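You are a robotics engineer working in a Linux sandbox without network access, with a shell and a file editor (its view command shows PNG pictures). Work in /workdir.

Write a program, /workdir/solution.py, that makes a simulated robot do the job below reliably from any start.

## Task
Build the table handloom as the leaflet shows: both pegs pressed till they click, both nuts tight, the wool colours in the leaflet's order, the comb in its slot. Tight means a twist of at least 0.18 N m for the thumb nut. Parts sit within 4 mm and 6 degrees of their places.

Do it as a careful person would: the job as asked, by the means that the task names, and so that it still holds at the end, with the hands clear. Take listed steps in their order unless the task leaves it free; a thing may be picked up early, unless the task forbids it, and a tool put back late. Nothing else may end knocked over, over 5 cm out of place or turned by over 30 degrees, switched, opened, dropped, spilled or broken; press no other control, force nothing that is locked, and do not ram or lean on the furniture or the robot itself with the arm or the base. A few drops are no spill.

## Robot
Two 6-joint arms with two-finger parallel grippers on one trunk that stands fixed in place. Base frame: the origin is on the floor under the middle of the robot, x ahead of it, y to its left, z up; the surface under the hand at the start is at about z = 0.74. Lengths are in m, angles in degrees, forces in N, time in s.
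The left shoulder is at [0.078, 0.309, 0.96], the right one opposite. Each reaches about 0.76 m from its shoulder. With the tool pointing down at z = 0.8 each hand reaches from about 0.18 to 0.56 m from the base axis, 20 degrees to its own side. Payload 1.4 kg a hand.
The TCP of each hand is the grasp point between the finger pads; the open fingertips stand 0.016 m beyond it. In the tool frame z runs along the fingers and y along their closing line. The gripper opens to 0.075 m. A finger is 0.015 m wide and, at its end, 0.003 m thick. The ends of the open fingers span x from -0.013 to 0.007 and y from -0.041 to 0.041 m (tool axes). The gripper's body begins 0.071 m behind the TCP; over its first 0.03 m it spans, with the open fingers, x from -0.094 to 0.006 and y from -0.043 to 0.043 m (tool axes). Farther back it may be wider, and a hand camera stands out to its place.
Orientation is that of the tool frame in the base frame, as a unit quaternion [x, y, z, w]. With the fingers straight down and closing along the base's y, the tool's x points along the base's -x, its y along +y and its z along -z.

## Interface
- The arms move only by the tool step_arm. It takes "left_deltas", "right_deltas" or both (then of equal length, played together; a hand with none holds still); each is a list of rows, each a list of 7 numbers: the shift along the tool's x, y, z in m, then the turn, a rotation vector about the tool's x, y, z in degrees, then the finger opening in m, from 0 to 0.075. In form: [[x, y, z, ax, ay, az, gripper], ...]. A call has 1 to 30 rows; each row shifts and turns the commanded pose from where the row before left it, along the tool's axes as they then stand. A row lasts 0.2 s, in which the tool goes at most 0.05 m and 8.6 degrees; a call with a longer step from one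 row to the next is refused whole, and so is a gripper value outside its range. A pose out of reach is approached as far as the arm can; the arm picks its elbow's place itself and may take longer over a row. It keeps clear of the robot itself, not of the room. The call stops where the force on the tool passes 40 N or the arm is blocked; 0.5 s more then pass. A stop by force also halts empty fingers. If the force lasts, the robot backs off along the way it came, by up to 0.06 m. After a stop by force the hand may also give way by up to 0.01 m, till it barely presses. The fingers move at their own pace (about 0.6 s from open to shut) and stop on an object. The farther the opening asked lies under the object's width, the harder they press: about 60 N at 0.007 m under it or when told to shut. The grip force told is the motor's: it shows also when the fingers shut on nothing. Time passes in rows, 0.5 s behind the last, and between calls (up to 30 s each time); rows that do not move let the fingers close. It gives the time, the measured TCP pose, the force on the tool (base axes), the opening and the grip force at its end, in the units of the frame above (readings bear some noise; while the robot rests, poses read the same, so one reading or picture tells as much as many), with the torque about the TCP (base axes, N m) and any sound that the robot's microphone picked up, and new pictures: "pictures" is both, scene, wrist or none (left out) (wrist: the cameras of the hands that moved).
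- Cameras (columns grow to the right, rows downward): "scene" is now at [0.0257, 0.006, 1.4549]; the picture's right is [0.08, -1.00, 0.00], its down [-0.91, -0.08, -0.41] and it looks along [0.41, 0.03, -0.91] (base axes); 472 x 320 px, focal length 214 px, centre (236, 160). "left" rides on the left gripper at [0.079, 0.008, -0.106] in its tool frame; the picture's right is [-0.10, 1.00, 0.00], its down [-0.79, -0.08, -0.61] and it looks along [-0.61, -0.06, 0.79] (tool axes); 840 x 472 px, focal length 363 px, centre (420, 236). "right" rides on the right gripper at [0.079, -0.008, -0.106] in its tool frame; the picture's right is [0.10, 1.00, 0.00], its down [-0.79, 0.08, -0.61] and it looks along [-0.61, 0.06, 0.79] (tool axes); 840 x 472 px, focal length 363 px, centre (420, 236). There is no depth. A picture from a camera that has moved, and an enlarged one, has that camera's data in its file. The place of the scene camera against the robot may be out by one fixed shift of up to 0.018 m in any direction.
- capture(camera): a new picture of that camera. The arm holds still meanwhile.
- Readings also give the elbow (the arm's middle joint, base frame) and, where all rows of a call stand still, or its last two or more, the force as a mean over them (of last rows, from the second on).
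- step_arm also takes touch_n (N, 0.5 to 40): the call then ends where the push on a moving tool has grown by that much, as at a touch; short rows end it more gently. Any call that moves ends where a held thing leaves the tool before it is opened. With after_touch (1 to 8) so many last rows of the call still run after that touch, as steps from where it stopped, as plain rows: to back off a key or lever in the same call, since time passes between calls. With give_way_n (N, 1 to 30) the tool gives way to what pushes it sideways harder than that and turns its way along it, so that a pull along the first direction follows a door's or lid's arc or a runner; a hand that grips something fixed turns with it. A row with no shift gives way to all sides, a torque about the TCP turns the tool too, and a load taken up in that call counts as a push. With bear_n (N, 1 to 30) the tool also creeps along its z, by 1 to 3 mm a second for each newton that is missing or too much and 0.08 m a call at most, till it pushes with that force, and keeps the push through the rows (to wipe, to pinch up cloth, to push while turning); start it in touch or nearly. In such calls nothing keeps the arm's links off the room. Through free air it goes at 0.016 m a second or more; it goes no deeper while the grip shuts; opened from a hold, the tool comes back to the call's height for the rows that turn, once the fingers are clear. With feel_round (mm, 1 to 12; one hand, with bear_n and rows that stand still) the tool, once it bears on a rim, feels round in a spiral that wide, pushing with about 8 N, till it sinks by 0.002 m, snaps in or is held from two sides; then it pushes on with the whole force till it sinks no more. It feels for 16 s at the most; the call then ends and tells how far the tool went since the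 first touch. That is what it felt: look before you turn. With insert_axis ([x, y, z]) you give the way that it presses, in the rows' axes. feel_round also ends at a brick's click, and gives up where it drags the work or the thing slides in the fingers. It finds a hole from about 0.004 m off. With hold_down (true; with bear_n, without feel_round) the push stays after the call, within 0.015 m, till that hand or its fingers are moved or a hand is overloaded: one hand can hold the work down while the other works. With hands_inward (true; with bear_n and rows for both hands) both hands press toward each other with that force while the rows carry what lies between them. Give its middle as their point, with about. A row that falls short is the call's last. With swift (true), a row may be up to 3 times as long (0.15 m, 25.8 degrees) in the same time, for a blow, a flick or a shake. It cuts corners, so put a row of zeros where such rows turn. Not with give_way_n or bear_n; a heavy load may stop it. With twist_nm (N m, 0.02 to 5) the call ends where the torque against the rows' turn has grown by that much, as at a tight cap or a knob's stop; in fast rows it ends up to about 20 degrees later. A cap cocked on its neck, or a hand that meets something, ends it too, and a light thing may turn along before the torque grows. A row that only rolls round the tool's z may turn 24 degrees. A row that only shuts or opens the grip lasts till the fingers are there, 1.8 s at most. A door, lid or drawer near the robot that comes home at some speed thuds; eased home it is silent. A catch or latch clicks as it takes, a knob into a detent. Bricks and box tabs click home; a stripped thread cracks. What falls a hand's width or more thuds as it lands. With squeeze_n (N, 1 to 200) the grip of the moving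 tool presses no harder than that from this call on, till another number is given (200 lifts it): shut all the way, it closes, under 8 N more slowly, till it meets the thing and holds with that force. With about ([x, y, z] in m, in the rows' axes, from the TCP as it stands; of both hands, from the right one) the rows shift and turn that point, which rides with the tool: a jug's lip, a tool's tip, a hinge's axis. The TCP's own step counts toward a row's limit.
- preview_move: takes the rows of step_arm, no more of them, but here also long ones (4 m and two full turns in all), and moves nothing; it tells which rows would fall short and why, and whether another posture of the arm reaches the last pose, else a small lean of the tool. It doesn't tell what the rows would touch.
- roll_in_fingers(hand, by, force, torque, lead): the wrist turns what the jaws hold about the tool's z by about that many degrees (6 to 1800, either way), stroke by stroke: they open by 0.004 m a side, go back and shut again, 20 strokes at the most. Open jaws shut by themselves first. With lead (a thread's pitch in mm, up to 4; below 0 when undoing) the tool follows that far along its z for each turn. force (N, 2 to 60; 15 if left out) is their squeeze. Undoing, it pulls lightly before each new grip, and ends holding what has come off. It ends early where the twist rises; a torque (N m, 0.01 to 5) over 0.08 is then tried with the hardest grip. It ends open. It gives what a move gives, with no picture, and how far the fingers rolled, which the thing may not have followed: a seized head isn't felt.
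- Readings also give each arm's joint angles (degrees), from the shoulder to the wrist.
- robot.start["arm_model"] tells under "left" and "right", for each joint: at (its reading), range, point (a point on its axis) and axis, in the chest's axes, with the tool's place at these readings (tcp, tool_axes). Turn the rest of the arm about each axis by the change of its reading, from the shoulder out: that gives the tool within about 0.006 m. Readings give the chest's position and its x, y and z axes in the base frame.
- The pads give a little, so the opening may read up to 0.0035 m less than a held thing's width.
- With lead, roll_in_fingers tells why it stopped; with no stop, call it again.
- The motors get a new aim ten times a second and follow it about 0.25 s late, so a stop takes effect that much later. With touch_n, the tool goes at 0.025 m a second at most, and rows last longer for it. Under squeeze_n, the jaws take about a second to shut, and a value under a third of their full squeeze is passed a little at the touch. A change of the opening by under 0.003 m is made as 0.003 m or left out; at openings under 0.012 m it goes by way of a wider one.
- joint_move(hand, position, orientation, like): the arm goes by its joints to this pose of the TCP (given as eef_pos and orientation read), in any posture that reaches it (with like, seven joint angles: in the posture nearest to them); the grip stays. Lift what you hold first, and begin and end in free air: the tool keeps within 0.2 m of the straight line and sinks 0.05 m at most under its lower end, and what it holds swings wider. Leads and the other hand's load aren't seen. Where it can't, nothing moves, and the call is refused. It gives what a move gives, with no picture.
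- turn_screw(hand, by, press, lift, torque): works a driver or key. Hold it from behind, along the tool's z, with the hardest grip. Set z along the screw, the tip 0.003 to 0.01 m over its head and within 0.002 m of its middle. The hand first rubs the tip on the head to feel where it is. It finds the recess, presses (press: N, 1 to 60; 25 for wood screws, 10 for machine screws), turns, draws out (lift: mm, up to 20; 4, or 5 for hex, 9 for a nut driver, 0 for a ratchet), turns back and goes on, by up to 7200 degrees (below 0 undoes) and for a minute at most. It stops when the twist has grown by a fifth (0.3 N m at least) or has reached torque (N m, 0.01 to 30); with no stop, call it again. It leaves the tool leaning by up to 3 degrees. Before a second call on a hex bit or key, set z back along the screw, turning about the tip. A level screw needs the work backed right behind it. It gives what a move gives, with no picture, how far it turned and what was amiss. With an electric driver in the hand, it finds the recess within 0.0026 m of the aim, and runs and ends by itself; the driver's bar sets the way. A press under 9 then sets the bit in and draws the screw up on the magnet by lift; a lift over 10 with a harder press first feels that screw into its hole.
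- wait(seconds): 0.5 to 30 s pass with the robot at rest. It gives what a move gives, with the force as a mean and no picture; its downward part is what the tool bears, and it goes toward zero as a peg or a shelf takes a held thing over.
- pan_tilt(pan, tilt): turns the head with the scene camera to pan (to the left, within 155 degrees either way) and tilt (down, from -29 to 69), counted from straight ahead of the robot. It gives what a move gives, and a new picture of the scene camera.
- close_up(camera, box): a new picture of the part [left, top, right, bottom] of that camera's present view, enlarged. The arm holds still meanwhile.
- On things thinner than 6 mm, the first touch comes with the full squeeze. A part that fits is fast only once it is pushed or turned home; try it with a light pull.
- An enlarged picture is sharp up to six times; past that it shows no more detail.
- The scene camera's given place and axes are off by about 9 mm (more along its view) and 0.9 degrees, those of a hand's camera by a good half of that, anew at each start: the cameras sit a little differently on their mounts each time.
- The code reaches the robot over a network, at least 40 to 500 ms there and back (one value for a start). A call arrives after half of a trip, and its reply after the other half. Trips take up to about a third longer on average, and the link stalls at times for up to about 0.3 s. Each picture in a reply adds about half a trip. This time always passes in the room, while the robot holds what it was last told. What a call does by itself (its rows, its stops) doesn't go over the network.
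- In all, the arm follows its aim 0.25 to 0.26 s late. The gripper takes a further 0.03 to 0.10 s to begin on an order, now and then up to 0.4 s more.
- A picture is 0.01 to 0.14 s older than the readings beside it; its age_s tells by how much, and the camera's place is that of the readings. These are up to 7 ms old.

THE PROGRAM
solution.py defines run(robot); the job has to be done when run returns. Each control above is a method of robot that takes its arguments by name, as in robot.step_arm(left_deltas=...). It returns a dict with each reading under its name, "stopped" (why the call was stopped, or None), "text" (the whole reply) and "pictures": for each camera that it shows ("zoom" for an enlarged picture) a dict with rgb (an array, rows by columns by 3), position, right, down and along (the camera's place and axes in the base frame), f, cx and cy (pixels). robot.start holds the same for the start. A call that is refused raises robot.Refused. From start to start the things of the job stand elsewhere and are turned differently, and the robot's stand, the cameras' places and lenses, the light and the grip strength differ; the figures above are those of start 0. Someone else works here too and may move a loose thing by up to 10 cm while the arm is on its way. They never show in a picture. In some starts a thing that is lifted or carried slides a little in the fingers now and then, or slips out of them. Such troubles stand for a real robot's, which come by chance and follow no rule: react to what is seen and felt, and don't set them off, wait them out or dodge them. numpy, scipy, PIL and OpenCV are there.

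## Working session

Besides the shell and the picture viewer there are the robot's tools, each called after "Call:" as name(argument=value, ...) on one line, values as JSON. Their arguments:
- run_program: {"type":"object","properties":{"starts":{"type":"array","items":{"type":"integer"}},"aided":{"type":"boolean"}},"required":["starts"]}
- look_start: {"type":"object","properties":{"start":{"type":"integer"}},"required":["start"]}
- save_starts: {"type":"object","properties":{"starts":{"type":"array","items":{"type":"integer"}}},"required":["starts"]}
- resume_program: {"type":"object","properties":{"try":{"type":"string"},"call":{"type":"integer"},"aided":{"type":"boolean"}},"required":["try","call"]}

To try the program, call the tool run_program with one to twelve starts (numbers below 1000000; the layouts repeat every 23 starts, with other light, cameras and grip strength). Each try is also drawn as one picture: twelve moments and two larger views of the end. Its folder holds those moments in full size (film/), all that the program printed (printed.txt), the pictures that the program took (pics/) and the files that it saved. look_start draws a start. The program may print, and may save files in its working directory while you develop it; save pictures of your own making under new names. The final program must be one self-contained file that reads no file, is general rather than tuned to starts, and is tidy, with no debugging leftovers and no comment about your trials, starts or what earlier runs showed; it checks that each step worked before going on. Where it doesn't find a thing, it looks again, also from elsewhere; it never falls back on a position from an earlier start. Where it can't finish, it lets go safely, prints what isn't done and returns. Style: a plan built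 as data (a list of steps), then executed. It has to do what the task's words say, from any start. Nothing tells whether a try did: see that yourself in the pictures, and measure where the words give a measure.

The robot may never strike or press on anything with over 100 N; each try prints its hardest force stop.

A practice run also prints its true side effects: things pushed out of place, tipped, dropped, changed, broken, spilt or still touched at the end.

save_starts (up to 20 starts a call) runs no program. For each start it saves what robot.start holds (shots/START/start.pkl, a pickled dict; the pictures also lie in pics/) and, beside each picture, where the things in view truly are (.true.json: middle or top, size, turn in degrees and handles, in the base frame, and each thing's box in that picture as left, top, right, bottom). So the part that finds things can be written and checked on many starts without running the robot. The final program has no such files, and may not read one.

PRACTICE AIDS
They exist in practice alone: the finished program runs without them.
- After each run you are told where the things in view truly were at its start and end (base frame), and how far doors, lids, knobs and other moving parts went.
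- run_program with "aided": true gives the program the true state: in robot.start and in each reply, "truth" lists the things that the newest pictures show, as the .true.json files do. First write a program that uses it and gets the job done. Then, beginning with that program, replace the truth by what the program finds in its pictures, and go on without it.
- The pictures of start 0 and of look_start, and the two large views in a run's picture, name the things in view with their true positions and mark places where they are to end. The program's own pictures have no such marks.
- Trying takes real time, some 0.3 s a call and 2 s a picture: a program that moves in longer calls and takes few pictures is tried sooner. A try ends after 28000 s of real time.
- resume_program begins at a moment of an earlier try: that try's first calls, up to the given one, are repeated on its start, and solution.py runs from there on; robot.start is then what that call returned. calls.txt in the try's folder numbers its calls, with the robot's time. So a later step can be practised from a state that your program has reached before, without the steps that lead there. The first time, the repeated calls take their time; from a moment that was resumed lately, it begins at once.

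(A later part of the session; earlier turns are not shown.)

```bash
cd /workdir && cat src/00* src/10_math.py src/20_shapes.py 2>/dev/null
```

```text
"""Builds the table handloom.

The arms read their own pose only roughly, so every part is found, measured in the fingers and
steered home by fitting its edges to pictures. The work is a list of steps (PLAN) that run() carries out.
"""
import contextlib
import itertools
import re

import cv2
import numpy as np
from scipy.spatial import ConvexHull
from scipy.spatial.transform import Rotation

TABLE = .74          # height of the table top; all poses are told in a frame that has it level there
TRAY = .006          # height of a tray's floor over the table
X, Y, UP = np.eye(3)
SAME = np.eye(4)


class Trouble(Exception):
    """A step did not come out as it should."""


class Missing(Trouble):
    """A part is not where it was believed to be."""

    def __init__(self, part):
        super().__init__(f'the {part.name} is not where it was')
        self.part = part


# ---------------------------------------------------------------- poses

def unit(v):
    v = np.asarray(v, float)
    return v / np.maximum(np.linalg.norm(v, axis=-1, keepdims=True), 1e-12)


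def skew(v):
    return np.array([[0, -v[2], v[1]], [v[2], 0, -v[0]], [-v[1], v[0], 0]])


def rot(v):
    return cv2.Rodrigues(np.array(v, float))[0]


def rotvec(R):
    return Rotation.from_matrix(R).as_rotvec()


def pose(R=np.eye(3), p=(0, 0, 0)):
    T = np.eye(4)
    T[:3, :3], T[:3, 3] = R, p
    return T


def shift(x=0., y=0., z=0.):
    return pose(p=(x, y, z))


def turn(axis, degrees):
    return pose(rot(np.eye(3)['xyz'.index(axis)] * np.radians(degrees)))


def inv(T):
    return pose(T[:3, :3].T, -T[:3, :3].T @ T[:3, 3])


def apply(T, P):
    return np.asarray(P, float) @ T[:3, :3].T + T[:3, 3]


def nudge(T, e, pivot=None):
    """T shifted by e[:3] and turned by e[3:] about the pivot (its own origin if none), in the outer axes."""
    R, pivot = rot(e[3:]), T[:3, 3] if pivot is None else pivot
    return pose(R @ T[:3, :3], pivot + R @ (T[:3, 3] - pivot) + e[:3])


def gap(A, B):
    """The nudge that takes pose A to pose B."""
    return np.r_[B[:3, 3] - A[:3, 3], rotvec(B[:3, :3] @ A[:3, :3].T)]


def norm(v):
    return float(np.linalg.norm(v))


def angle(a, b):
    return float(np.degrees(np.arccos(np.clip(unit(a) @ unit(b), -1, 1))))


def between(A, B, step, degrees):
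    """Poses on the straight way from A (left out) to B."""
    e = gap(A, B)
    n = int(max(1, np.ceil(norm(e[:3]) / step), np.ceil(np.degrees(norm(e[3:])) / degrees)))
    return [nudge(A, e * (i + 1) / n) for i in range(n)]


def hand_pose(yaw, pitch, p):
    """Fingers pointing down at p, then pitched forward and yawed."""
    return shift(*p) @ turn('z', yaw) @ turn('y', 180 - pitch)


# ---------------------------------------------------------------- shapes

def corners(x, y, z):
    return list(itertools.product(x, y, z))


class Shape:
    """A rigid thing as edge samples (to find it in pictures) and convex solids (for what it hides or hits)."""

    def __init__(self, step=.003):
        self.step, self.cones, self.solids = step, [], []
        self.edges, self.skin = np.zeros((0, 12)), np.zeros((0, 3))
        self.sharp = np.inf   # the edges from this one on are rounded, and show only as outlines

    def line(self, a, b, n1, n2):
        """An edge from a to b between faces with these normals."""
        a, b = np.array(a, float), np.array(b, float)
        steps = norm(b - a) / self.step
        n = int(np.clip(steps, 1, 10 + steps / 3))
        P = a + (b - a) * ((np.arange(n) + .5) / n)[:, None]
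        self.edges = np.vstack([self.edges, np.c_[P, np.tile(np.r_[unit(b - a), n1, n2], (n, 1))]])
        return self

    def solid(self, points, edges=True):
        points = np.array(points, float)
        hull = ConvexHull(points)
        planes, skin = hull.equations, [self.skin, points[hull.vertices]]
        self.solids.append(np.unique(planes.round(6), axis=0))
        for i, triangle in enumerate(hull.simplices):
            for k, j in enumerate(hull.neighbors[i]):
                if j > i and planes[i, :3] @ planes[j, :3] < .99:
                    a, b = points[np.delete(triangle, k)]
                    skin.append(np.linspace(a, b, int(norm(b - a) / .012) + 2)[1:-1])
                    if edges:
                        self.line(a, b, planes[i, :3], planes[j, :3])
        self.skin = np.vstack(skin)
        self.middle = (self.skin.min(0) + self.skin.max(0)) / 2
        self.radius = np.linalg.norm(self.skin - self.middle, axis=1).max()
        counts = [len(s) for s in self.solids]
        self.planes, self.first = np.vstack(self.solids), np.cumsum([0] + counts[:-1])
        return self

    def box(self, x, y, z, edges=True):
        return self.solid(corners(x, y, z), edges)

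    def ring(self, T, r, z, side, face):
        n = int(np.clip(9 * r / self.step, 12, 40))
        a = (np.arange(n) + .5) * 2 * np.pi / n
        out, R = np.c_[np.cos(a), np.sin(a), 0 * a], T[:3, :3].T
        normals = [(out * m[0] + UP * m[1]) @ R for m in (side, face)]
        self.edges = np.vstack([self.edges, np.c_[apply(T, out * r + UP * z), np.cross(UP, out) @ R, *normals]])
        return self

    def lathe(self, profile, T=np.eye(4), bore=0.):
        """A turned body; the profile lists (radius, height) from the foot up."""
        profile = np.array(profile, float)
        normals = [(0, -1)] + [(b, -a) for a, b in unit(np.diff(profile, axis=0))] + [(0, 1)]
        for i, (r, z) in enumerate(profile):
            if np.dot(normals[i], normals[i + 1]) < .6:
                self.ring(T, r, z, normals[i], normals[i + 1])
            if i and z > profile[i - 1, 1] + 1e-5:
                self.cones.append((T, *profile[i - 1], r, z))
                around = np.arange(10) * np.pi / 5
                rims = [(q * np.cos(b), q * np.sin(b), h) for q, h in profile[i - 1:i + 1] for b in around]
                self.solid(apply(T, rims), False)
        if bore:
            self.ring(T, bore, profile[-1, 1], (0, 1), (0, 1))
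        return self

    def pocket(self, x, y, z):
        c = [(x[0], y[0], z), (x[1], y[0], z), (x[1], y[1], z), (x[0], y[1], z)]
        for i in range(4):
            self.line(c[i - 1], c[i], UP, UP)
        return self

    def distance(self, P):
        """How far the points are outside the shape, at least."""
        heights = P @ self.planes[:, :3].T + self.planes[:, 3]
        return np.maximum.reduceat(heights, self.first, axis=1).min(1)

    def hides(self, P, eye, margin):
        """Which of the points the shape, grown by the margin, hides from the eye."""
        hidden = np.zeros(len(P), bool)
        near = np.linalg.norm(np.cross(unit(eye - P), self.middle - P), axis=1) < self.radius + 2 * abs(margin)
        if near.any():
            P = P[near]
            rate = (eye - P) @ self.planes[:, :3].T
            t = (margin - P @ self.planes[:, :3].T - self.planes[:, 3]) / np.where(rate == 0, 1e-12, rate)
            enter = np.maximum.reduceat(np.where(rate < 0, t, 0), self.first, axis=1)
            leave = np.minimum.reduceat(np.where(rate >= 0, t, 1), self.first, axis=1)
            hidden[near] = (np.maximum(enter, 0) < np.minimum(leave, 1)).any(1)
        return hidden

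    def outline(self, eye):
        """Points, directions and weights of the edges that an eye at this place sees."""
        E = self.edges
        sight = unit(eye - E[:, :3])
        a, b = (sight * E[:, 6:9]).sum(1), (sight * E[:, 9:12]).sum(1)
        keep = np.where(np.arange(len(E)) < self.sharp, np.maximum(a, b) > .1, a * b < 0)
        P, D, W = [E[keep, :3]], [E[keep, 3:6]], [np.where(np.minimum(a, b) < 0, 1, .7)[keep]]
        for T, r0, z0, r1, z1 in self.cones:
            e = apply(inv(T), eye)
            c = (r0 + (r1 - r0) / (z1 - z0) * (e[2] - z0)) / max(np.hypot(e[0], e[1]), 1e-9)
            if abs(c) < .98:
                n = int(np.clip((z1 - z0) / self.step * 1.3, 1, 12))
                for side in np.arctan2(e[1], e[0]) + np.arccos(c) * np.array([-1, 1]):
                    p0, p1 = apply(T, [(r * np.cos(side), r * np.sin(side), z) for r, z in ((r0, z0), (r1, z1))])
                    P.append(p0 + (p1 - p0) * ((np.arange(n) + .5) / n)[:, None])
                    D.append(np.tile(unit(p1 - p0), (n, 1)))
                    W.append(np.ones(n))
        P, D, W = np.vstack(P), np.vstack(D), np.concatenate(W)
        seen = ~self.hides(P, eye, -.0003) if self.solids else np.ones(len(P), bool)
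        return P[seen], D[seen], W[seen]


def clearance(a, A, b, B):
    """About how far shape a at pose A is from shape b at pose B (below zero: they overlap)."""
    T = inv(B) @ A
    apart = norm(apply(T, a.middle) - b.middle) - a.radius - b.radius
    if apart > .03:
        return apart
    least = .03
    for one, other, U in ((a, b, T), (b, a, inv(T))):
        P = apply(U, one.skin)
        P = P[np.linalg.norm(P - other.middle, axis=1) < other.radius + .03]
        if len(P):
            least = min(least, other.distance(P).min())
    return least


# The loom's frame: origin under the middle of the base, x to the back, y to the left, z up.
DECK = .036                      # top of the base
FOOT = .007                      # floor of the mortises
POST = .1662                     # an upright's length without its stud
STUD = .0258                     # the length of the stud on top of it
POST_X, POST_Y = .035, .11       # the mortises' middles
PEG_X, PEG_Y = -.060, .085       # the pins for the pegs
THREAD, PITCH = .006, .001       # how far over the rail a nut meets the thread, and its way for each turn
TIGHT = .18                      # the twist of a tight nut, in N m
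SLOT_X, SLOT = -.062, .024       # the comb's slot and its depth
SEATS = .0497 + .044 * np.arange(3)   # floors of an upright's hooks, over its foot
SEAT_X = -.027                   # middle of a hook, from the middle of the upright
RAIL = .014                      # the rail's thickness
PIN_Y = .027 * (2.5 - np.arange(6))   # the bobbins' pins, from left to right


def base_shape():
    s = Shape(.004).box((-.078, .078), (-.132, .132), (0, DECK))
    s.step = .002
    for k in (-1, 1):
        s.pocket(POST_X + np.array([-.0155, .0155]), k * POST_Y + np.array([-.0084, .0084]), DECK)
        s.lathe([(.0039, DECK), (.0039, .052), (.0031, .054)], shift(PEG_X, k * PEG_Y))
    return s.pocket(SLOT_X + np.array([-.0056, .0056]), (-.0232, .0232), DECK)


def upright_shape():
    y = (-.008, .008)
    s = Shape().solid(corners((-.015, .015), y, (.005, POST)) + corners((-.0135, .0135), (-.0065, .0065), (0,)))
    for z in SEATS:
        s.box((-.042, -.015), y, (z - .0073, z)).box((-.021, -.015), y, (z, z + .009))
        s.solid(corners((-.042, -.033), y, (z, z + .010)) + corners((-.042, -.0365), y, (z + .0135,)))
    return s.lathe([(.003, POST), (.003, POST + STUD)])


def rail_shape():
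    s = Shape().box((-.0117, .0117), (-.099, .099), (0, RAIL))
    for k in (-1, 1):
        s.lathe([(.016, 0), (.016, RAIL)], shift(y=k * POST_Y), .0033)
    for y in PIN_Y:
        s.lathe([(.0029, RAIL), (.0029, .0385), (.002, .04)], shift(y=y))
    return s


def rod_shape(r):
    a, reach = (np.arange(8) + .5) * np.pi / 4, r / np.cos(np.pi / 8)
    s = Shape().solid([(reach * np.cos(b), y, reach * np.sin(b)) for b in a for y in (-.1, .1)])
    for k in (-1, 1):
        s.lathe([(.005, .1), (.005, .1248)], turn('x', 90 * k))
    return s


def peg_shape():
    s = Shape(.002).lathe([(.011, 0), (.011, .02), (.0077, .026), (.0077, .038), (.011, .042), (.011, .046), (.006, .049)])
    return s.ring(SAME, .011, .02, (1, 0), (.88, .48)).ring(SAME, .0077, .026, (1, 0), (1, 0))


def comb_shape(teeth):
    s, thick = Shape(.005 if len(teeth) > 1 else .002), (-.0048, .0048)
    for y in teeth:
        s.box(thick, y, (0, .026))
    s.step = .002
    s.box(thick, (-.0218, .0218), (.026, .0355))
    s.sharp, x, y, z = len(s.edges), (-.006, .006), (-.007, .007), (.0375, .0834)
    return s.solid(corners((-.008, .008), y, z) + corners(x, (-.009, .009), z) + corners(x, y, (.0355, .0854)))


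SHAPES = {
    'base': base_shape(),
    'upright': upright_shape(),
    'rail': rail_shape(),
    'beam': rod_shape(.0115),
    'heddle': rod_shape(.008),
    'comb': comb_shape([(y - .0015, y + .0015) for y in np.linspace(-.0205, .0205, 8)]),
    'nut': Shape(.002).lathe([(.008, 0), (.008, .0058), (.0146, .0058), (.0146, .018)], bore=.00325),
    'peg': peg_shape(),
    'bobbin': Shape(.002).lathe([(.0114, 0), (.0114, .0032), (.0109, .0032), (.0109, .0328), (.0114, .0328), (.0114, .036)],
                                bore=.0034),
}
SMALL = ('nut', 'peg', 'bobbin')
# How far fitted parts may still wobble, in mm and degrees.
SETTLED = {'upright': (.5, .6), 'rail': (.7, .4), 'beam': (.7, (.2, 3, .2)), 'heddle': (.7, (.2, 3, .2)), 'bobbin': (.4, 0)}
FROM_AFAR = dict(SHAPES, comb=comb_shape([(-.022, .022)]))


def finger_outline(width):
    """The edges of the fingers as the hand's own camera sees them, in the tool's frame."""
    s = Shape(.002)
    eye = unit((.079, 0, -.106))
    for k in (-1, 1):
        V = np.array([(7.6, 1.9, 13), (7.7, 6.6, -13.9), (8.5, 24.6, -59), (5.5, 0, 15.4), (-7.8, -.2, 13.1), (-43.7, 1.1, -32.3)])
        V = (V / 1000 + (0, width / 2, 0)) * (1, k, 1)
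        for a, b in ((0, 1), (1, 2), (3, 4), (4, 5), (0, 3)):
            s.line(V[a], V[b], eye, -eye)
    return s


def gripper_shape(width, camera):
    """The fingers and the gripper's body in the tool's frame; with the camera, also all that lies behind them."""
    s = Shape()
    sections = [((-.008, .007), .0025, .0155), ((-.030, .008), .007, -.014), ((-.070, .0085), .025, -.059), ((-.094, .0085), .029, -.071)]
    for k in (-1, 1):
        rims = [corners(x, (k * width / 2, k * (width / 2 + thick)), (z,)) for x, thick, z in sections]
        for a, b in zip(rims, rims[1:]):
            s.solid(a + b, False)
    s.box((-.094, .0085), (-.045, .045), (-.101, -.061), False)
    if camera:
        s.box((-.082, -.006), (-.038, .038), (-.21, -.101), False)
        s.box((-.01, .08), (-.012, .012), (-.135, -.108), False).box((.064, .108), (-.024, .024), (-.138, -.092), False)
    return s
```

```bash
cd /workdir && cat src/30_vision.py src/35_node.py src/40_arm.py
```

```text
# ---------------------------------------------------------------- pictures

class View:
    """One picture with its camera."""

    def __init__(self, picture):
        self.rgb = picture['rgb']
        axes = np.array([picture[k] for k in ('right', 'down', 'along')], float).T
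        self.T = pose(Rotation.from_matrix(axes).as_matrix(), picture['position'])
        self.f, self.c = picture['f'], np.array([picture['cx'], picture['cy']]) - .5
        self.size = np.array(self.rgb.shape[1::-1])
        self.cache = {}

    def pixel(self, P):
        """Where points in the camera's frame show."""
        P = np.asarray(P)
        return self.c + self.f * P[..., :2] / np.maximum(P[..., 2:], .005)

    def inside(self, uv, border=3):
        return ((uv > border) & (uv < self.size - 1 - border)).all(-1)

    def tones(self, blur):
        """Brightness and two colour differences, the colours stressed so that shadows count for less."""
        if blur not in self.cache:
            mix = np.array([[1 / 3, 1 / 3, 1 / 3], [1.6, 0, -1.6], [-1.2, 2.4, -1.2]], np.float32)
            self.cache[blur] = cv2.transform(cv2.GaussianBlur(self.rgb.astype(np.float32), (0, 0), blur), mix)
        return self.cache[blur]

    def slopes(self, blur):
        """Each pixel's edge as a vector with twice the edge's angle and a length of up to one."""
        if ('slopes', blur) not in self.cache:
            tones = self.tones(blur)
            light = cv2.GaussianBlur(tones[..., 0], (0, 0), 2 * blur) + 14
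            gx, gy = (cv2.Sobel(tones, cv2.CV_32F, *d, ksize=3, scale=1 / 8) for d in ((1, 0), (0, 1)))
            xx, yy, xy = (np.einsum('ijk,ijk->ij', a, b) for a, b in ((gx, gx), (gy, gy), (gx, gy)))
            slope = np.sqrt(xx + yy + 1e-9)
            weight = 1 / (slope + light * np.float32(.05 / blur)) / slope
            self.cache['slopes', blur] = np.dstack([(xx - yy) * weight, 2 * xy * weight])
        return self.cache['slopes', blur]

    @staticmethod
    def sample(image, uv):
        flat = uv.reshape(-1, uv.shape[-2], 2).astype(np.float32)
        out = [cv2.remap(image, flat[i:i + 30000], None, cv2.INTER_LINEAR, borderMode=cv2.BORDER_REPLICATE)
               for i in range(0, len(flat), 30000)]
        return np.concatenate(out).reshape(*uv.shape[:-1], -1)

    def edge_scores(self, uv, normal, blur):
        """How well points lie on edges of the picture that have their normals: from -1 to 1."""
        m, nx, ny = self.sample(self.slopes(blur), uv), normal[..., 0], normal[..., 1]
        return (m[..., 0] * (nx * nx - ny * ny) + m[..., 1] * 2 * nx * ny) * self.inside(uv)

    def find_edges(self, uv, normal, reach):
        """The way along each normal to the likeliest edge in the picture, and that edge's strength."""
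        step = max(.5, reach / 12)
        s = np.arange(-int(reach / step) - 2, int(reach / step) + 3) * step
        along = normal[:, ::-1] * [1, -1]
        line = uv[:, None] + s[None, :, None] * normal[:, None]
        image = self.tones(.8 if reach < 9 else 1.5)
        profile = sum(self.sample(image, line + k * along[:, None]) for k in (-2, -1, 0, 1, 2)) / 5
        g = np.linalg.norm(profile[:, 2:] - profile[:, :-2], axis=2) / (2 * step) / (profile[..., :1].mean(1) + 14)
        s, mid, before, after = s[2:-2], g[:, 1:-1], g[:, :-2], g[:, 2:]
        merit = (mid >= before) * (mid > after) * mid / (mid + .06) * np.exp(-1.2 * (s / reach) ** 2)
        i, k = np.arange(len(uv)), merit.argmax(1)
        m, a, b = mid[i, k], before[i, k], after[i, k]
        offset = s[k] + step * np.clip(.5 * (b - a) / np.maximum(2 * m - a - b, 1e-9), -.5, .5)
        return offset, np.where(merit[i, k] > 0, m, 0)


def stitch(tiles):
    """One picture made of enlargements of the same view."""
    f = tiles[0]['f']
    spans = np.array([[(np.array(c) - (t['cx'], t['cy'])) * f / t['f'] for c in ((0, 0), t['rgb'].shape[1::-1])] for t in tiles])
    low = spans[:, 0].min(0)
    size = tuple(int(n) for n in spans[:, 1].max(0) - low)
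    total, weight = np.zeros((size[1], size[0], 3), np.float32), np.zeros((size[1], size[0], 1), np.float32)
    for t, (corner, _) in zip(tiles, spans):
        k = f / t['f']
        M = np.c_[k * np.eye(2), corner - low + (k - 1) / 2]
        total += cv2.warpAffine(t['rgb'].astype(np.float32), M, size)
        weight += cv2.warpAffine(np.ones(t['rgb'].shape[:2], np.float32), M, size)[..., None]
    return dict(tiles[0], rgb=(total / np.maximum(weight, 1e-3)).astype(np.uint8), cx=-low[0], cy=-low[1])


def image_normals(P, D):
    """Normals, in the picture, of edges through P along D (camera frame)."""
    d = D[..., :2] - P[..., :2] * D[..., 2:] / np.maximum(P[..., 2:], .005)
    return unit(d[..., ::-1] * [1, -1])


class Fit:
    """Finds the unknowns x, in units of their prior spread, at which shapes' edges meet the pictures' edges.

    sights lists (view, shape, group); the shapes of a group are expected to be off by about the same way.
    place(x) gives each sight's pose in its camera's frame.
    blockers(x) gives, for each sight, a list of (shape, pose in the camera's frame, margin) that may hide it.
    """

    def __init__(self, sights, place, size, blockers=None):
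        self.sights, self.place, self.size, self.blockers = sights, place, size, blockers

    def edges(self, x, border=3):
        """For each sight, the edge points that should show."""
        out = []
        blockers = self.blockers(x) if self.blockers else [[]] * len(self.sights)
        for (view, shape, _), T, others in zip(self.sights, self.place(x), blockers):
            P, D, W = shape.outline(inv(T)[:3, 3])
            C = apply(T, P)
            keep = view.inside(view.pixel(C), border) & (C[:, 2] > .02)
            C -= .003 * unit(C)   # what a part rests on does not hide it
            for other, U, margin in others:
                if keep.any():
                    V = inv(U)
                    keep[keep] = ~other.hides(apply(V, C[keep]), V[:3, 3], margin)
            out.append((P[keep], D[keep], W[keep]))
        return out

    def project(self, x, edges):
        """For each sight: pixels, normals and how the pixels move with x."""
        poses = np.array(self.place(x))
        change = np.array([np.array(self.place(x + 1e-3 * e)) - poses for e in np.eye(self.size)])[:, :, :3] * 1e3
        out = []
        for i, ((view, _, _), T, (P, D, _)) in enumerate(zip(self.sights, poses, edges)):
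            C = apply(T, P)
            C[:, 2] = np.maximum(C[:, 2], .005)
            dC = (change[:, i] @ np.c_[P, np.ones(len(P))].T).T
            J = view.f / C[:, 2, None, None] * (dC[:, :2] - (C[:, :2] / C[:, 2:])[..., None] * dC[:, 2:])
            out.append((view.pixel(C), image_normals(C, D @ T[:3, :3].T), J))
        return out

    def step(self, x, A, weight, d, scales, noise):
        dx = np.zeros(self.size)
        for scale in scales:
            k = weight / (1 + ((d - A @ dx) / scale) ** 2) ** 2 / noise ** 2
            H = A.T @ (A * k[:, None]) + np.eye(self.size)
            dx = np.linalg.solve(H, A.T @ (k * d) - x)
        return x + dx, np.linalg.inv(H)

    def starts(self, count):
        """Places to begin from: for each group, then for its halves, the shift that suits its edges best is sought."""
        zero = np.zeros(self.size)
        found = self.project(zero, self.edges(zero, -15))
        groups = {}
        for (view, _, group), entry in zip(self.sights, found):
            groups.setdefault((group, view), []).append(entry)
        groups = [(view, *(np.concatenate(a) for a in zip(*entries))) for (_, view), entries in groups.items()]
        for view, uv, normal, J in list(groups):
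            if len(uv) > 60 and np.ptp(uv, axis=0).max() > 200:
                along = uv[:, np.ptp(uv, axis=0).argmax()]
                groups += [(view, uv[k], normal[k], J[k]) for k in (along < along.mean(), along >= along.mean())]
        beams = [(0., zero, np.eye(self.size))]
        for view, uv, normal, J in groups:
            if len(uv) < 12:
                continue
            every = len(uv) // 200 + 1
            uv, normal, J = uv[::every], normal[::every], J[::every]
            grown = []
            for merit, x, cov in beams:
                M = J.mean(0)
                spread = M @ cov @ M.T + 4 * np.eye(2)
                span = min(3.5 * np.sqrt(np.linalg.eigvalsh(spread)[1]), 160)
                blur = 1.5 if span < 25 else 2.5 if span < 70 else 4.
                ticks = np.arange(-int(span / blur), int(span / blur) + 1) * blur
                grid = np.stack(np.meshgrid(ticks, ticks), -1)
                score = view.edge_scores(uv + J @ x + grid[:, :, None], normal, blur).mean(-1)
                score = score - .012 * np.einsum('...i,ij,...j', grid, np.linalg.inv(spread), grid)
                score = score.astype(np.float32)
                peaks = np.argwhere(score >= cv2.dilate(score, np.ones((3, 3))))
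                gain = cov @ M.T @ np.linalg.inv(spread)
                for i, j in sorted(peaks, key=lambda p: -score[tuple(p)])[:count]:
                    grown.append((merit + score[i, j] * min(1, len(uv) / 60), x + gain @ grid[i, j], cov - gain @ M @ cov))
            beams = sorted(grown, key=lambda b: -b[0])[:count]
        return [x for _, x, _ in beams]

    def refine(self, x, reaches=(12, 8, 5, 3, 2, 2)):
        """Returns x, its covariance and, for each sight, the number of edge points and the share that matched."""
        for turn_, reach in enumerate(reaches):
            if turn_ % 2 == 0:
                edges = self.edges(x)
            rows, weights, offsets, quality = [np.zeros((0, self.size))], [[]], [[]], []
            for (view, _, _), (_, _, W), (uv, normal, J) in zip(self.sights, edges, self.project(x, edges)):
                if len(uv) < 3:
                    quality.append((0, 0.))
                    continue
                d, strength = view.find_edges(uv, normal, reach)
                rows.append(np.einsum('pi,pik->pk', normal, J))
                weights.append(W * strength / (strength + .03) * (strength > .008) * min(1, 60 / len(uv)))
                offsets.append(d)
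                quality.append((len(uv), float(np.mean((np.abs(d) < 1.2) & (strength > .015)))))
            x, cov = self.step(x, np.vstack(rows), np.concatenate(weights), np.concatenate(offsets),
                               np.array([1, .6, .4, .3]) * reach, .5 + .15 * reach)
        return x, cov, quality

    def solve(self, count=3, enough=.8):
        best = None
        for start in self.starts(count):
            x, cov, quality = self.refine(start)
            weights = np.array([min(n, 80) for n, _ in quality]) + 1e-9
            merit = weights @ [share for _, share in quality] / weights.sum() - .001 * x @ x
            if best is None or merit > best[0]:
                best = merit, x, cov, quality
            if merit > enough:
                break
        return best[1:]


# ---------------------------------------------------------------- what is where

def spread(mm, degrees, lever=(0, 0, 0)):
    """A square root of a pose's covariance; the turns are about a point that lies the lever behind its origin."""
    M = np.eye(6)
    M[:3, 3:] = -skew(lever)
    sizes = np.r_[np.ones(3) * mm / 1000, np.radians(np.ones(3) * degrees)]
    return (M * sizes)[:, sizes > 0]


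class Node:
    """Something with a pose (rel) on a parent, or in the room if it has none, and a doubt about that pose."""

    parent, rel, root = None, None, np.zeros((6, 0))

    @property
    def T(self):
        return self.rel if self.parent is None else self.parent.T @ self.rel

    def line(self):
        return (self.parent.line() if self.parent else []) + [self]

    def doubt(self):
        return self.root

    def learn(self, root, x, cov):
        self.rel = nudge(self.rel, root @ x)


# ---------------------------------------------------------------- arms

def spin(axis, a):
    """Rotation matrices about one axis for an array of angles."""
    K, a = skew(np.eye(3)[axis]), np.asarray(a)[..., None, None]
    return np.eye(3) + np.sin(a) * K + (1 - np.cos(a)) * (K @ K)


class Kinematics:
    """An arm's angles: swing, shoulder, elbow, wrist pitch, wrist yaw and roll."""

    AHEAD = np.array([[0, 0, 1], [0, 1, 0], [-1, 0, 0.]])   # the tool's axes with the hand level and pointing ahead

    def __init__(self, model, chest):
        point, axis = np.array(model['point']) + chest, np.array(model['axis'])
        tcp, tool = np.array(model['tcp']) + chest, np.array(model['tool_axes'])
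        self.root = np.r_[point[0, :2], point[1, 2]]
        self.lead = norm(point[1] - self.root)
        self.upper, self.fore = norm(point[3] - point[1]), norm(point[4] - point[3])
        self.crook = np.radians(model['at'][3] - angle(point[3] - point[1], point[4] - point[3]))
        self.neck = norm(np.cross(point[5] - point[4], axis[5]))
        self.wrist = np.array([(point[6] - tcp) @ tool[0], 0, (point[5] - tcp) @ tool[2]])
        self.limits = np.radians(np.array(model['range'])[[0, 1, 3, 4, 5, 6]])
        self.limits[0] = np.sort(self.limits[0] * axis[0, 2])
        self.limits[4] -= np.pi / 2

    def angles(self, T):
        """The angles for a stack of poses; not a number where a pose is out of reach."""
        T = np.asarray(T)
        W = T[..., :3, :3] @ self.wrist + T[..., :3, 3] - self.root
        swing = np.arctan2(W[..., 1], W[..., 0])
        R = spin(2, -swing) @ T[..., :3, :3] @ self.AHEAD.T
        dip, yaw = np.arctan2(-R[..., 2, 0], R[..., 0, 0]), np.arcsin(np.clip(R[..., 1, 0], -1, 1))
        roll = np.arctan2(-R[..., 1, 2], R[..., 1, 1])
        out = np.hypot(W[..., 0], W[..., 1]) - self.lead - self.neck * np.cos(dip)
        high = W[..., 2] + self.neck * np.sin(dip)
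        c = (out ** 2 + high ** 2 - self.upper ** 2 - self.fore ** 2) / (2 * self.upper * self.fore)
        bend = np.arccos(np.where(np.abs(c) < 1, c, np.nan))
        shoulder = np.arctan2(out, high) - np.arctan2(self.fore * np.sin(bend), self.upper + self.fore * c)
        elbow = bend + self.crook
        return np.stack([swing, shoulder, elbow, dip + np.pi / 2 - shoulder - elbow, yaw, roll], -1)

    def chain(self, q):
        """The tool's pose, and a point on and the direction of each joint's axis."""
        S = rot(UP * q[0])
        ahead, side = S[:, 0], S[:, 1]
        lean = lambda a: ahead * np.sin(a) + UP * np.cos(a)
        dip = q[1] + q[2] + q[3] - np.pi / 2
        shoulder = self.root + self.lead * ahead
        elbow = shoulder + self.upper * lean(q[1])
        neck = elbow + self.fore * lean(q[1] + q[2] - self.crook)
        wrist = neck + self.neck * lean(dip + np.pi / 2)
        R = S @ rot((0, dip, 0)) @ rot((0, 0, q[4])) @ rot((q[5], 0, 0)) @ self.AHEAD
        points = np.array([self.root, shoulder, elbow, neck, wrist, wrist])
        return pose(R, wrist - R @ self.wrist), points, np.array([UP, side, side, side, lean(dip), R[:, 2]])

    def strain(self, T):
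        """How awkward poses are: nought well inside the joints' ranges, endless outside them."""
        q = self.angles(T)
        room = np.degrees(np.minimum(q - self.limits[:, 0], self.limits[:, 1] - q))
        room[..., 2] = np.minimum(room[..., 2], np.degrees(q[..., 2] - self.crook) - 20)
        cost = (np.clip(1 - room / (30, 25, 35, 16, 35, 25), 0, None) ** 2).sum(-1)
        return np.where((room > 4).all(-1), cost, np.inf)


class Arm(Node):
    """One arm: its moves, and a running estimate of how far its hand truly is from its readings."""

    # spreads of the joints' offsets, of a shift and turn of the whole arm, and of the part that changes as it moves
    SPREAD = np.r_[np.radians([1, 1.2, 1.5, 2.5, 2.5, 2.5]), [.016] * 3, np.radians([1] * 3), [.0035] * 3, np.radians([.7] * 3)]
    STIFFNESS = np.array([70, 60, 60, 10, 10, 10])   # of the joints, in N m for each radian
    LIMB = Shape().box((-.04, .04), (-.04, .04), (-.13, .13), False)
    JOINT = Shape().box((-.04, .04), (-.04, .04), (-.04, .04), False)

    def __init__(self, robot, side):
        self.robot, self.side, self.sign = robot, side, 1 if side == 'left' else -1
        self.kin = Kinematics(robot.start['arm_model'][side], np.array(robot.start['chest position']))
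        self.bias, self.cov = np.zeros(18), np.diag(self.SPREAD ** 2)
        self.read, self.shapes = None, {}
        self.held, self.grasped = None, 0.   # the part in the fingers, and their opening when they had shut on it
        self.exit = []                       # the poses to back out through, should the work in hand fail
        self.note(robot.start)
        self.opening, self.aim = min(self.width, .075), self.read
        self.lens = Lens(robot, side, robot.start['pictures'][side], self)
        self.home = hand_pose(0, 0, (.19, self.sign * .53, .97))

    # What the arm knows of itself

    def note(self, reply):
        if self.side + '_eef_pos' not in reply:
            return
        read = pose(Rotation.from_quat(reply[self.side + '_orientation']).as_matrix(), reply[self.side + '_eef_pos'])
        if self.read is not None:
            keep = self.kept(read)
            fade = np.r_[np.ones(12), np.full(6, keep)]
            self.bias = self.bias * fade
            self.cov = self.cov * np.outer(fade, fade) + np.diag((1 - fade ** 2) * self.SPREAD ** 2)
        self.read, self.width = read, reply[self.side + '_gripper_width']
        self.force, self.torque = (np.array(reply[self.side + key]) for key in ('_ft_force', '_torque'))

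    def kept(self, read):
        e = gap(self.read, read)
        return np.exp(-norm(e[:3]) / .15 - norm(e[3:]) / 1.)

    def basis(self, read):
        """How the hand's error at these readings follows from the bias."""
        q = self.kin.angles(read)
        _, points, axes = self.kin.chain(np.nan_to_num(q, nan=.5))
        joints = np.vstack([np.cross(axes, read[:3, 3] - points).T, axes.T])
        whole = np.eye(6)
        whole[:3, 3:] = -skew(read[:3, 3] - (.45, 0, .85))
        return np.hstack([joints, whole, np.eye(6)])

    @property
    def rel(self):
        """Where the hand is believed to be."""
        return nudge(self.read, self.basis(self.read) @ self.bias)

    @property
    def holding(self):
        return self.width > min(self.grasped - .004, .012)

    def reading_for(self, T):
        read = T
        for _ in range(2):
            read = nudge(T, -self.basis(read) @ (self.bias * np.r_[np.ones(12), np.full(6, self.kept(read))]))
        return read

    def doubt(self):
        """A square root of the covariance of the hand's pose."""
        B = self.basis(self.read)
        return np.linalg.cholesky(B @ self.cov @ B.T + np.diag([.0012 ** 2] * 3 + [.003 ** 2] * 3))

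    def learn(self, root, x, cov):
        """Takes in that the hand was seen off by root @ x, with that covariance of x."""
        B = self.basis(self.read)
        self.cov[12:, 12:] += np.diag([.0012 ** 2] * 3 + [.003 ** 2] * 3)
        prior = root @ root.T
        gain = self.cov @ B.T @ np.linalg.inv(prior)
        self.bias = self.bias + gain @ root @ x
        self.cov = self.cov - gain @ (prior - root @ cov @ root.T) @ gain.T

    def strain(self, T):
        """How awkward true poses of the hand are."""
        error = self.basis(self.read) @ (self.bias * np.r_[np.ones(12), np.zeros(6)])
        read = np.array(T)
        read[..., :3, :3] = rot(-error[3:]) @ read[..., :3, :3]
        read[..., :3, 3] -= error[:3]
        return self.kin.strain(read)

    def gripper(self, width=None, camera=True):
        key = round(self.width if width is None else width, 3), camera
        if key not in self.shapes:
            self.shapes[key] = gripper_shape(*key)
        return self.shapes[key]

    def limbs(self, T):
        """Boxes round the upper arm, the forearm and the wrist."""
        q = self.kin.angles(T)
        if np.isnan(q).any():
            return []
        _, p, axes = self.kin.chain(q)
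        out = []
        for a, b in ((p[1], p[2]), (p[2], p[3])):
            z = unit(b - a)
            out.append((self.LIMB, pose(np.c_[np.cross(axes[1], z), axes[1], z], (a + b) / 2)))
        return out + [(self.JOINT, pose(p=p[3])), (self.JOINT, pose(p=p[4]))]

    # Moves

    def rows(self, reads, step=.035, degrees=7.):
        """The rows that take the command through these readings."""
        out = []
        for target in reads:
            for T in between(self.aim, target, step, degrees):
                D = inv(self.aim) @ T
                out.append([float(v) for v in (*D[:3, 3], *np.degrees(rotvec(D[:3, :3])), self.opening)])
                self.aim = T
        return out

    def still(self, count=1):
        return [[0.] * 6 + [float(self.opening)]] * count

    def send(self, rows, free=False, **options):
        for i in range(0, len(rows), 30):
            reply = self.robot.step_arm(**{self.side + '_deltas': rows[i:i + 30]}, **options)
            if reply['stopped']:
                break
        self.after(reply, free, reply['stopped'] or 'bear_n' in options)
        return reply

    def after(self, reply, free=False, lost=False):
        """Takes in a reply. The aim is where the hand would rest if nothing touched it."""
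        self.note(reply)
        e = gap(self.aim, self.read)
        self.aim = self.read if lost else nudge(self.aim, e * (.6 if norm(e[:3]) < .004 else .9) * free)

    def follow(self, poses, step=.035, degrees=7., free=True, **options):
        """Moves the hand through these true poses."""
        return self.send(self.rows([self.reading_for(T) for T in poses], step, degrees), free, **options)

    def settle(self, T, within=.001, tries=4, point=SAME):
        """Brings the hand to T, making up for what it trails behind its command. What counts is a point that it carries."""
        for _ in range(tries):
            reply = self.follow([T], .012, 3.)
            e = gap(self.T @ point, T @ point)
            if reply['stopped'] or norm(e[:2]) < within and abs(e[2]) < 2.5 * within:
                break
        return reply

    def pressing(self, T, point, force):
        """The command with which the hand, held at T by what it touches, presses at that point with that force and no twist."""
        read = self.reading_for(T)
        q = self.kin.angles(read)
        rest, points, axes = self.kin.chain(q)
        pushed = self.kin.chain(q + np.cross(axes, point - T[:3, 3] + read[:3, 3] - points) @ force / self.STIFFNESS)[0]
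        return read if np.isnan(q).any() else nudge(read, gap(rest, pushed))

    def press(self, T, point, force, step=.008):
        return self.send(self.rows([self.pressing(T, point, force)], step, 2.) + self.still(2))

    def grip(self, opening, **options):
        self.opening = opening
        return self.send(self.still(3), **options)
```

```bash
cd /workdir && cat src/50_world.py src/55_survey.py
```

```text
# ---------------------------------------------------------------- cameras and parts

class Lens(Node):
    """A camera, on an arm or on the head."""

    def __init__(self, robot, name, picture, arm=None):
        self.robot, self.name, self.parent, self.frame = robot, name, arm, View(picture)
        self.rel = inv(arm.read) @ self.frame.T if arm else self.frame.T
        self.root = np.kron(np.eye(2), self.rel[:3, :3]) @ (spread((3, 3.5, 6), .3) if arm else spread((12, 12, 22), .9))

    def learn(self, root, x, cov):
        super().learn(root, x, cov)
        self.root = root @ np.linalg.cholesky(cov)

    def window(self, points, margin):
        """The box of the picture round these points, or None if that is nearly all of it."""
        uv, size = self.frame.pixel(apply(inv(self.T), points)), self.frame.size
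        depth = max(apply(inv(self.T), points)[:, 2].min(), .05)
        share = max(((np.ptp(uv, axis=0) + 2 * margin * self.frame.f / depth) / size).max(), 1 / (3 if self.parent else 6))
        corner = np.clip((uv.min(0) + uv.max(0) - size * share) / 2, 0, size * (1 - share))
        return [float(v) for v in (*corner, *(corner + size * share))] if share < .8 else None

    def shows(self, view, part):
        P = apply(inv(self.T), part.points)
        return (view.inside(view.pixel(P), -20) & (P[:, 2] > .02) & (P[:, 2] < (.45 if self.parent else 2))).any()

    def picture(self, box=None):
        if box is None:
            return self.robot.capture(camera=self.name)['pictures'][self.name]
        return self.robot.close_up(camera=self.name, box=box)['pictures']['zoom']

    def view(self, points=None, margin=.02):
        view = View(self.picture(None if points is None else self.window(points, margin)))
        view.lens = self
        return view


class Part(Node):
    def __init__(self, kind, colour=None, shape=None):
        self.kind, self.colour, self.shape, self.fitted = kind, colour or kind, shape or SHAPES[kind], False
        self.name = f'{colour} {kind}' if colour else kind
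        self.leeway = None   # how far it may have moved unseen, as a spread

    def put(self, parent, T, mm, degrees, pivot=None):
        """Notes that the part is at T, on this parent; the spreads count along the parent's axes."""
        self.parent, self.rel = parent, T if parent is None else inv(parent.T) @ T
        self.root = spread(mm, degrees, self.rel[:3, 3] - (self.rel[:3, 3] if pivot is None else pivot))
        self.leeway = 3 * self.root

    def lay(self, T, mm=2., degrees=1.5):
        self.put(None, T, (mm, mm, mm / 2), (.2, .2, degrees), apply(T, self.shape.middle))
        self.leeway = np.c_[spread((12, 12, 0), (0, 0, 4), T[:3, 3] - self.middle), self.lengthwise(.035)]

    def lengthwise(self, size):
        """A spread along a rod or the rail: a shift that way hardly shows, except at the ends."""
        return np.r_[self.rel[:3, 1] * size * (self.kind in ('beam', 'heddle', 'rail')), 0, 0, 0]

    def lose(self):
        self.parent, self.rel, self.fitted = None, None, False

    @property
    def carrier(self):
        first = self.line()[0]
        return first if isinstance(first, Arm) else None

    @property
    def middle(self):
        return apply(self.T, self.shape.middle)

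    @property
    def points(self):
        return apply(self.T, self.shape.skin)


class Match:
    """Parts fitted to views, together with all that they and the cameras ride on."""

    def __init__(self, pairs, screens=None, reaches=None):
        self.pairs = pairs
        self.nodes = list(dict.fromkeys(n for view, part in self.pairs for n in view.lens.line() + part.line()))
        self.roots = [node.doubt() for node in self.nodes]
        self.ends = np.cumsum([0] + [root.shape[1] for root in self.roots])
        self.rels, self.screens = [node.rel for node in self.nodes], screens
        self.x, self.cov, self.quality = np.zeros(self.ends[-1]), np.eye(self.ends[-1]), []
        if self.pairs:
            sights = [(view, part.shape, part.carrier) for view, part in self.pairs]
            self.fit = Fit(sights, self.place, self.ends[-1], screens and self.blockers)
            self.x, self.cov, self.quality = self.fit.refine(self.x, reaches) if reaches else self.fit.solve()

    def poses(self, x):
        out = {None: np.eye(4)}
        for node, rel, root, a, b in zip(self.nodes, self.rels, self.roots, self.ends, self.ends[1:]):
            out[node] = out[node.parent] @ (nudge(rel, root @ x[a:b]) if x[a:b].any() else rel)
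        return out

    def place(self, x):
        poses = self.poses(x)
        back = {view.lens: inv(poses[view.lens]) for view, _ in self.pairs}
        return [back[view.lens] @ poses[part] for view, part in self.pairs]

    def blockers(self, x):
        poses, lists = self.poses(x), {}
        for lens in {view.lens for view, _ in self.pairs}:
            back = inv(poses[lens])
            lists[lens] = [(node, (shape, back @ (poses[node] if node in poses else node.T) @ T, margin))
                           for node, shape, T, margin in self.screens(lens)]
        return [[entry for node, entry in lists[view.lens] if node is not part] for view, part in self.pairs]

    def share(self, part, lens=None):
        """The number of the part's edge points that should show, and the share of them that do."""
        found = [q for (view, p), q in zip(self.pairs, self.quality) if p is part and lens in (None, view.lens)]
        count = sum(n for n, _ in found)
        return count, sum(n * share for n, share in found) / max(count, 1)

    def doubts(self, part):
        return any(p is part and count >= 20 and share < .82 for (_, p), (count, share) in zip(self.pairs, self.quality))

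    def sees(self, part, lens=None):
        count, share = self.share(part, lens)
        return count >= 20 and share > .5

    def seek(self, part):
        """Tries whether the part suits the pictures better a little way off. If so, it is noted there."""
        poses, rng = self.poses(self.x), np.random.default_rng(0)
        sights = [(view, inv(poses[view.lens]) @ poses[part.parent], P, D) for (view, p), (P, D, _) in
                  zip(self.pairs, self.fit.edges(self.x, -30)) if p is part and len(P) > 10]
        rel, root = inv(poses[part.parent]) @ poses[part], part.leeway
        if not sights:
            return False

        def scores(draws, blur):
            e = draws @ root.T
            R = Rotation.from_rotvec(e[:, 3:]).as_matrix() @ rel[:3, :3]
            total = -.006 * (draws ** 2).sum(1)
            for view, T, P, D in sights:
                some = slice(None, None, len(P) // 100 + 1)
                C = (T[:3, :3] @ R @ P[some].T).transpose(0, 2, 1) + apply(T, rel[:3, 3] + e[:, :3])[:, None]
                normal = image_normals(apply(T @ rel, P[some]), D[some] @ (T @ rel)[:3, :3].T)
                total = total + view.edge_scores(view.pixel(C), normal, blur).mean(1)
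            return total

        draws = rng.normal(size=(2500, root.shape[1]))
        for blur, scatter in ((3., .15), (1.5, .05)):
            best = draws[np.argsort(-scores(draws, blur))[:25]]
            draws = np.repeat(best, 30, 0) + rng.normal(size=(750, root.shape[1])) * scatter
        draws[0] = 0
        final = scores(draws, 1.5)
        better = final.max() > 1.06 * final[0] + .01
        if better:
            part.rel = nudge(rel, root @ draws[final.argmax()])
        return better

    def accept(self):
        for node, root, a, b in zip(self.nodes, self.roots, self.ends, self.ends[1:]):
            node.learn(root, self.x[a:b], self.cov[a:b, a:b])
        return self


# ---------------------------------------------------------------- finding parts

# For each kind: a point inside it that shows its colour, and the ways it may lie, the usual one first
# (its turn, and after how many degrees of yaw it looks the same again).
RESTS = {
    'base': ((0, 0, DECK), [(SAME, 360)]),
    'upright': ((0, 0, .085), [(turn('x', 90), 360), (turn('x', -90), 360), (turn('y', 90), 360)]),
    'rail': ((0, 0, .007), [(SAME, 180), (turn('y', 90), 360)]),
    'beam': ((0, 0, 0), [(SAME, 180)]),
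    'heddle': ((0, 0, 0), [(SAME, 180)]),
    'comb': ((0, 0, .06), [(turn('y', 90), 360)]),
    'nut': ((0, 0, .009), [(SAME, 0), (turn('x', 180), 0), (turn('x', 90), 360)]),
    'peg': ((0, 0, .015), [(SAME, 0), (turn('x', 90), 360)]),
    'bobbin': ((0, 0, .012), [(SAME, 0), (turn('x', 90), 180)]),
}
# Redness, blueness and brightness against the table cloth's (logarithms), in the light and in the shade.
WOOD, WALNUT = [(.32, -.19, .1), (.40, -.34, -.65)], [(.2, .11, .15), (.40, -.06, -.6)]
TINTS = {
    'base': WALNUT, 'rail': WALNUT, 'comb': WALNUT, 'upright': WOOD, 'beam': WOOD, 'peg': WOOD,
    'heddle': [(.7, .08, -.6), (1.1, .05, -1.3)], 'nut': [(.35, -.62, -.1), (.5, -.95, -.6)],
    'red': [(.8, .05, -.8), (1.3, .04, -1.9)], 'blue': [(-.03, .55, -.7), (-.05, .85, -1.7)],
    'cream': [(.19, -.05, .3), (.23, -.1, -.5)], 'green': [(-.3, -.25, -.3), (-.47, -.4, -1.2)],
    'yellow': [(.33, -.65, .1), (.4, -.92, -.7)], 'black': [(.12, .08, -1.), (.3, .08, -2.5)],
}
PAINTED = {'comb': (.04, .085), 'bobbin': (0, .018)}   # the heights between which a part shows its colour


def off_colour(tint, name):
    """How far tints lie from the range that this part shows."""
    weight = np.float32([1, 1, .12])
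    a, b = np.float32(TINTS[name]) * weight
    along = np.clip((tint * weight - a) @ (b - a) / ((b - a) @ (b - a)), 0, 1)
    return np.linalg.norm(tint * weight - a - along[..., None] * (b - a), axis=-1) / (1 + norm(a[:2]) + 4 * max(0, -b[2] - .15))


class Survey:
    """A sharp picture of the whole work area from the head, and searches in it."""

    AREA = (.24, .78), (-.66, .72)

    def __init__(self, lens, picture=None):
        self.view = View(picture or stitch([lens.picture(box) for box in self.tiles(lens)]))
        self.view.lens = lens
        image = cv2.GaussianBlur(self.view.rgb.astype(np.float32), (0, 0), 1.2) + 2
        green = (image[..., 1] > image[..., 0] * 1.05) & (image[..., 1] > image[..., 2])
        image = np.log(image / np.median(image[green], 0).astype(np.float32))
        self.tints = np.dstack([image[..., 0] - image[..., 1], image[..., 2] - image[..., 1], image[..., 1]])

    def tiles(self, lens):
        frame = lens.frame
        uv = frame.pixel(apply(inv(lens.T), corners(*self.AREA, (TABLE,))))
        low, high = np.maximum(uv.min(0), 0), np.minimum(uv.max(0), frame.size)
        size = frame.size * frame.f / 720
        xs, ys = (np.linspace(a, b - s, int(np.ceil((b - a) / (s - 2)))) for a, b, s in zip(low, high, size))
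        return [[float(v) for v in (x, y, x + size[0], y + size[1])] for y in ys for x in xs]

    def pixel(self, P):
        return self.view.pixel(apply(inv(self.view.lens.T), P))

    def cloth(self, P):
        """At which of the points the bare table cloth shows."""
        uv = self.pixel(P)
        red, blue, light = np.moveaxis(View.sample(self.tints, uv), -1, 0)
        return (np.abs(red) < .13) & (np.abs(blue) < .13) & (light > -1.3) & self.view.inside(uv)

    def grid(self, step, z):
        x, y = (np.arange(a, b, step) for a, b in self.AREA)
        return np.stack(np.broadcast_arrays(x[:, None], y[None], z), -1)

    def spots(self, part, paint, step, height, others, deck):
        """Places on the table and trays, or on a deck, where the part's colour shows at that height."""
        layer = self.grid(step, TABLE + (DECK if deck else 0))
        if not deck and part.kind != 'base':
            layer[cv2.blur(self.cloth(layer).astype(np.float32), (int(.06 / step),) * 2) < .4] += UP * TRAY
        uv = self.pixel(layer + UP * height)
        fits = (View.sample(paint, uv)[..., 0] > .3) & self.view.inside(uv)
        found = layer[cv2.dilate(fits.astype(np.uint8), np.ones((3, 3))) > 0]
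        if deck:
            found = found[(np.abs(apply(inv(deck.T), found)[:, :2]) < (.08, .135)).all(1)]
        for other in others:
            back = inv(other.T)
            found = found[~other.shape.hides(apply(back, found + UP * (height + .001)), (back @ self.view.lens.T)[:3, 3], 0)]
        return found

    def candidates(self, part, paint, rest, period, spots, count):
        """Poses at which the shape's edges and colour suit the picture best."""
        view, back, shape = self.view, inv(self.view.lens.T), FROM_AFAR[part.kind]
        low, high = PAINTED.get(part.kind, (-1, 1))
        flesh = np.random.default_rng(0).uniform(shape.skin.min(0), shape.skin.max(0), (600, 3))
        flesh = flesh[(shape.distance(flesh) < -.002) & (flesh[:, 2] > low) & (flesh[:, 2] < high)][:30]
        yaws = np.arange(0, period, min(12, np.degrees(.008 / shape.radius))) if period else [0]
        cells, found = np.floor(spots[:, :2] / .15) @ (1, 100), []
        for cell in np.unique(cells):
            here = spots[cells == cell]
            C = apply(back, here).astype(np.float32)[:, None]
            for yaw in yaws:
                R = turn('z', yaw) @ rest
                seen = pose(back[:3, :3]) @ R
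                colour = View.sample(paint, view.pixel(C + apply(seen, flesh).astype(np.float32))).mean((1, 2))
                good = np.flatnonzero(colour > .25)
                if len(good):
                    P, D, W = shape.outline(apply(inv(shift(*here.mean(0)) @ R), view.lens.T[:3, 3]))
                    chosen = np.linspace(0, len(P) - 1, min(len(P), 90)).astype(int)
                    P, D, W = apply(seen, P[chosen]), D[chosen] @ seen[:3, :3].T, W[chosen]
                    normal = image_normals(C.mean(0) + P, D)
                    score = view.edge_scores(view.pixel(C[good] + P), normal, 1.8) @ W / W.sum() + .5 * colour[good]
                    found += [(score[i], here[good[i]], R) for i in np.argsort(-score)[:6]]
        kept = []
        for score, spot, R in sorted(found, key=lambda f: -f[0]):
            if len(kept) < count and all(norm(spot - s) > .009 or norm(R - Q) > .5 for _, s, Q in kept):
                kept.append((score, spot, R))
        return [(score, shift(*spot) @ R) for score, spot, R in kept]

    def find(self, part, others, screens=None, least=.6):
        """Looks for the part among others whose places are known, and tells whether it was found."""
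        core, rests = RESTS[part.kind]
        paint = np.exp(-(off_colour(self.tints, part.colour) / .055) ** 2).astype(np.float32)
        best = least, None, None
        decks = [None] + [other for other in others if other.kind == 'base']
        for nth, (deck, (R, period)) in enumerate(itertools.product(decks, rests)):
            x, y, z = apply(R, core)
            floor = apply(R, part.shape.skin)[:, 2].min()
            spots = self.spots(part, paint, .003 if period else .002, z - floor, others, deck)
            for score, T in self.candidates(part, paint, shift(-x, -y, -floor) @ R, period, spots, 6):
                trial = Part(part.kind, shape=FROM_AFAR[part.kind])
                trial.put(None, T, (20, 20, 1.5), (.4, .4, 4), apply(T, core))
                match = Match([(self.view, trial)], screens, (12, 9, 6, 4, 2, 2) if part.kind == 'base' else (6, 4, 3, 2))
                count, share = match.share(trial)
                T, merit = match.poses(match.x)[trial], share + .5 * (score - .8) - .1 * (nth > 0)
                if count > 25 and merit > best[0] and all(clearance(part.shape, T, o.shape, o.T) > -.004 for o in others):
                    best = merit, match, T
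            if best[0] > .75:
                break
        _, match, T = best
        if match:
            match.accept()
            part.lay(T)
        return bool(match)
```

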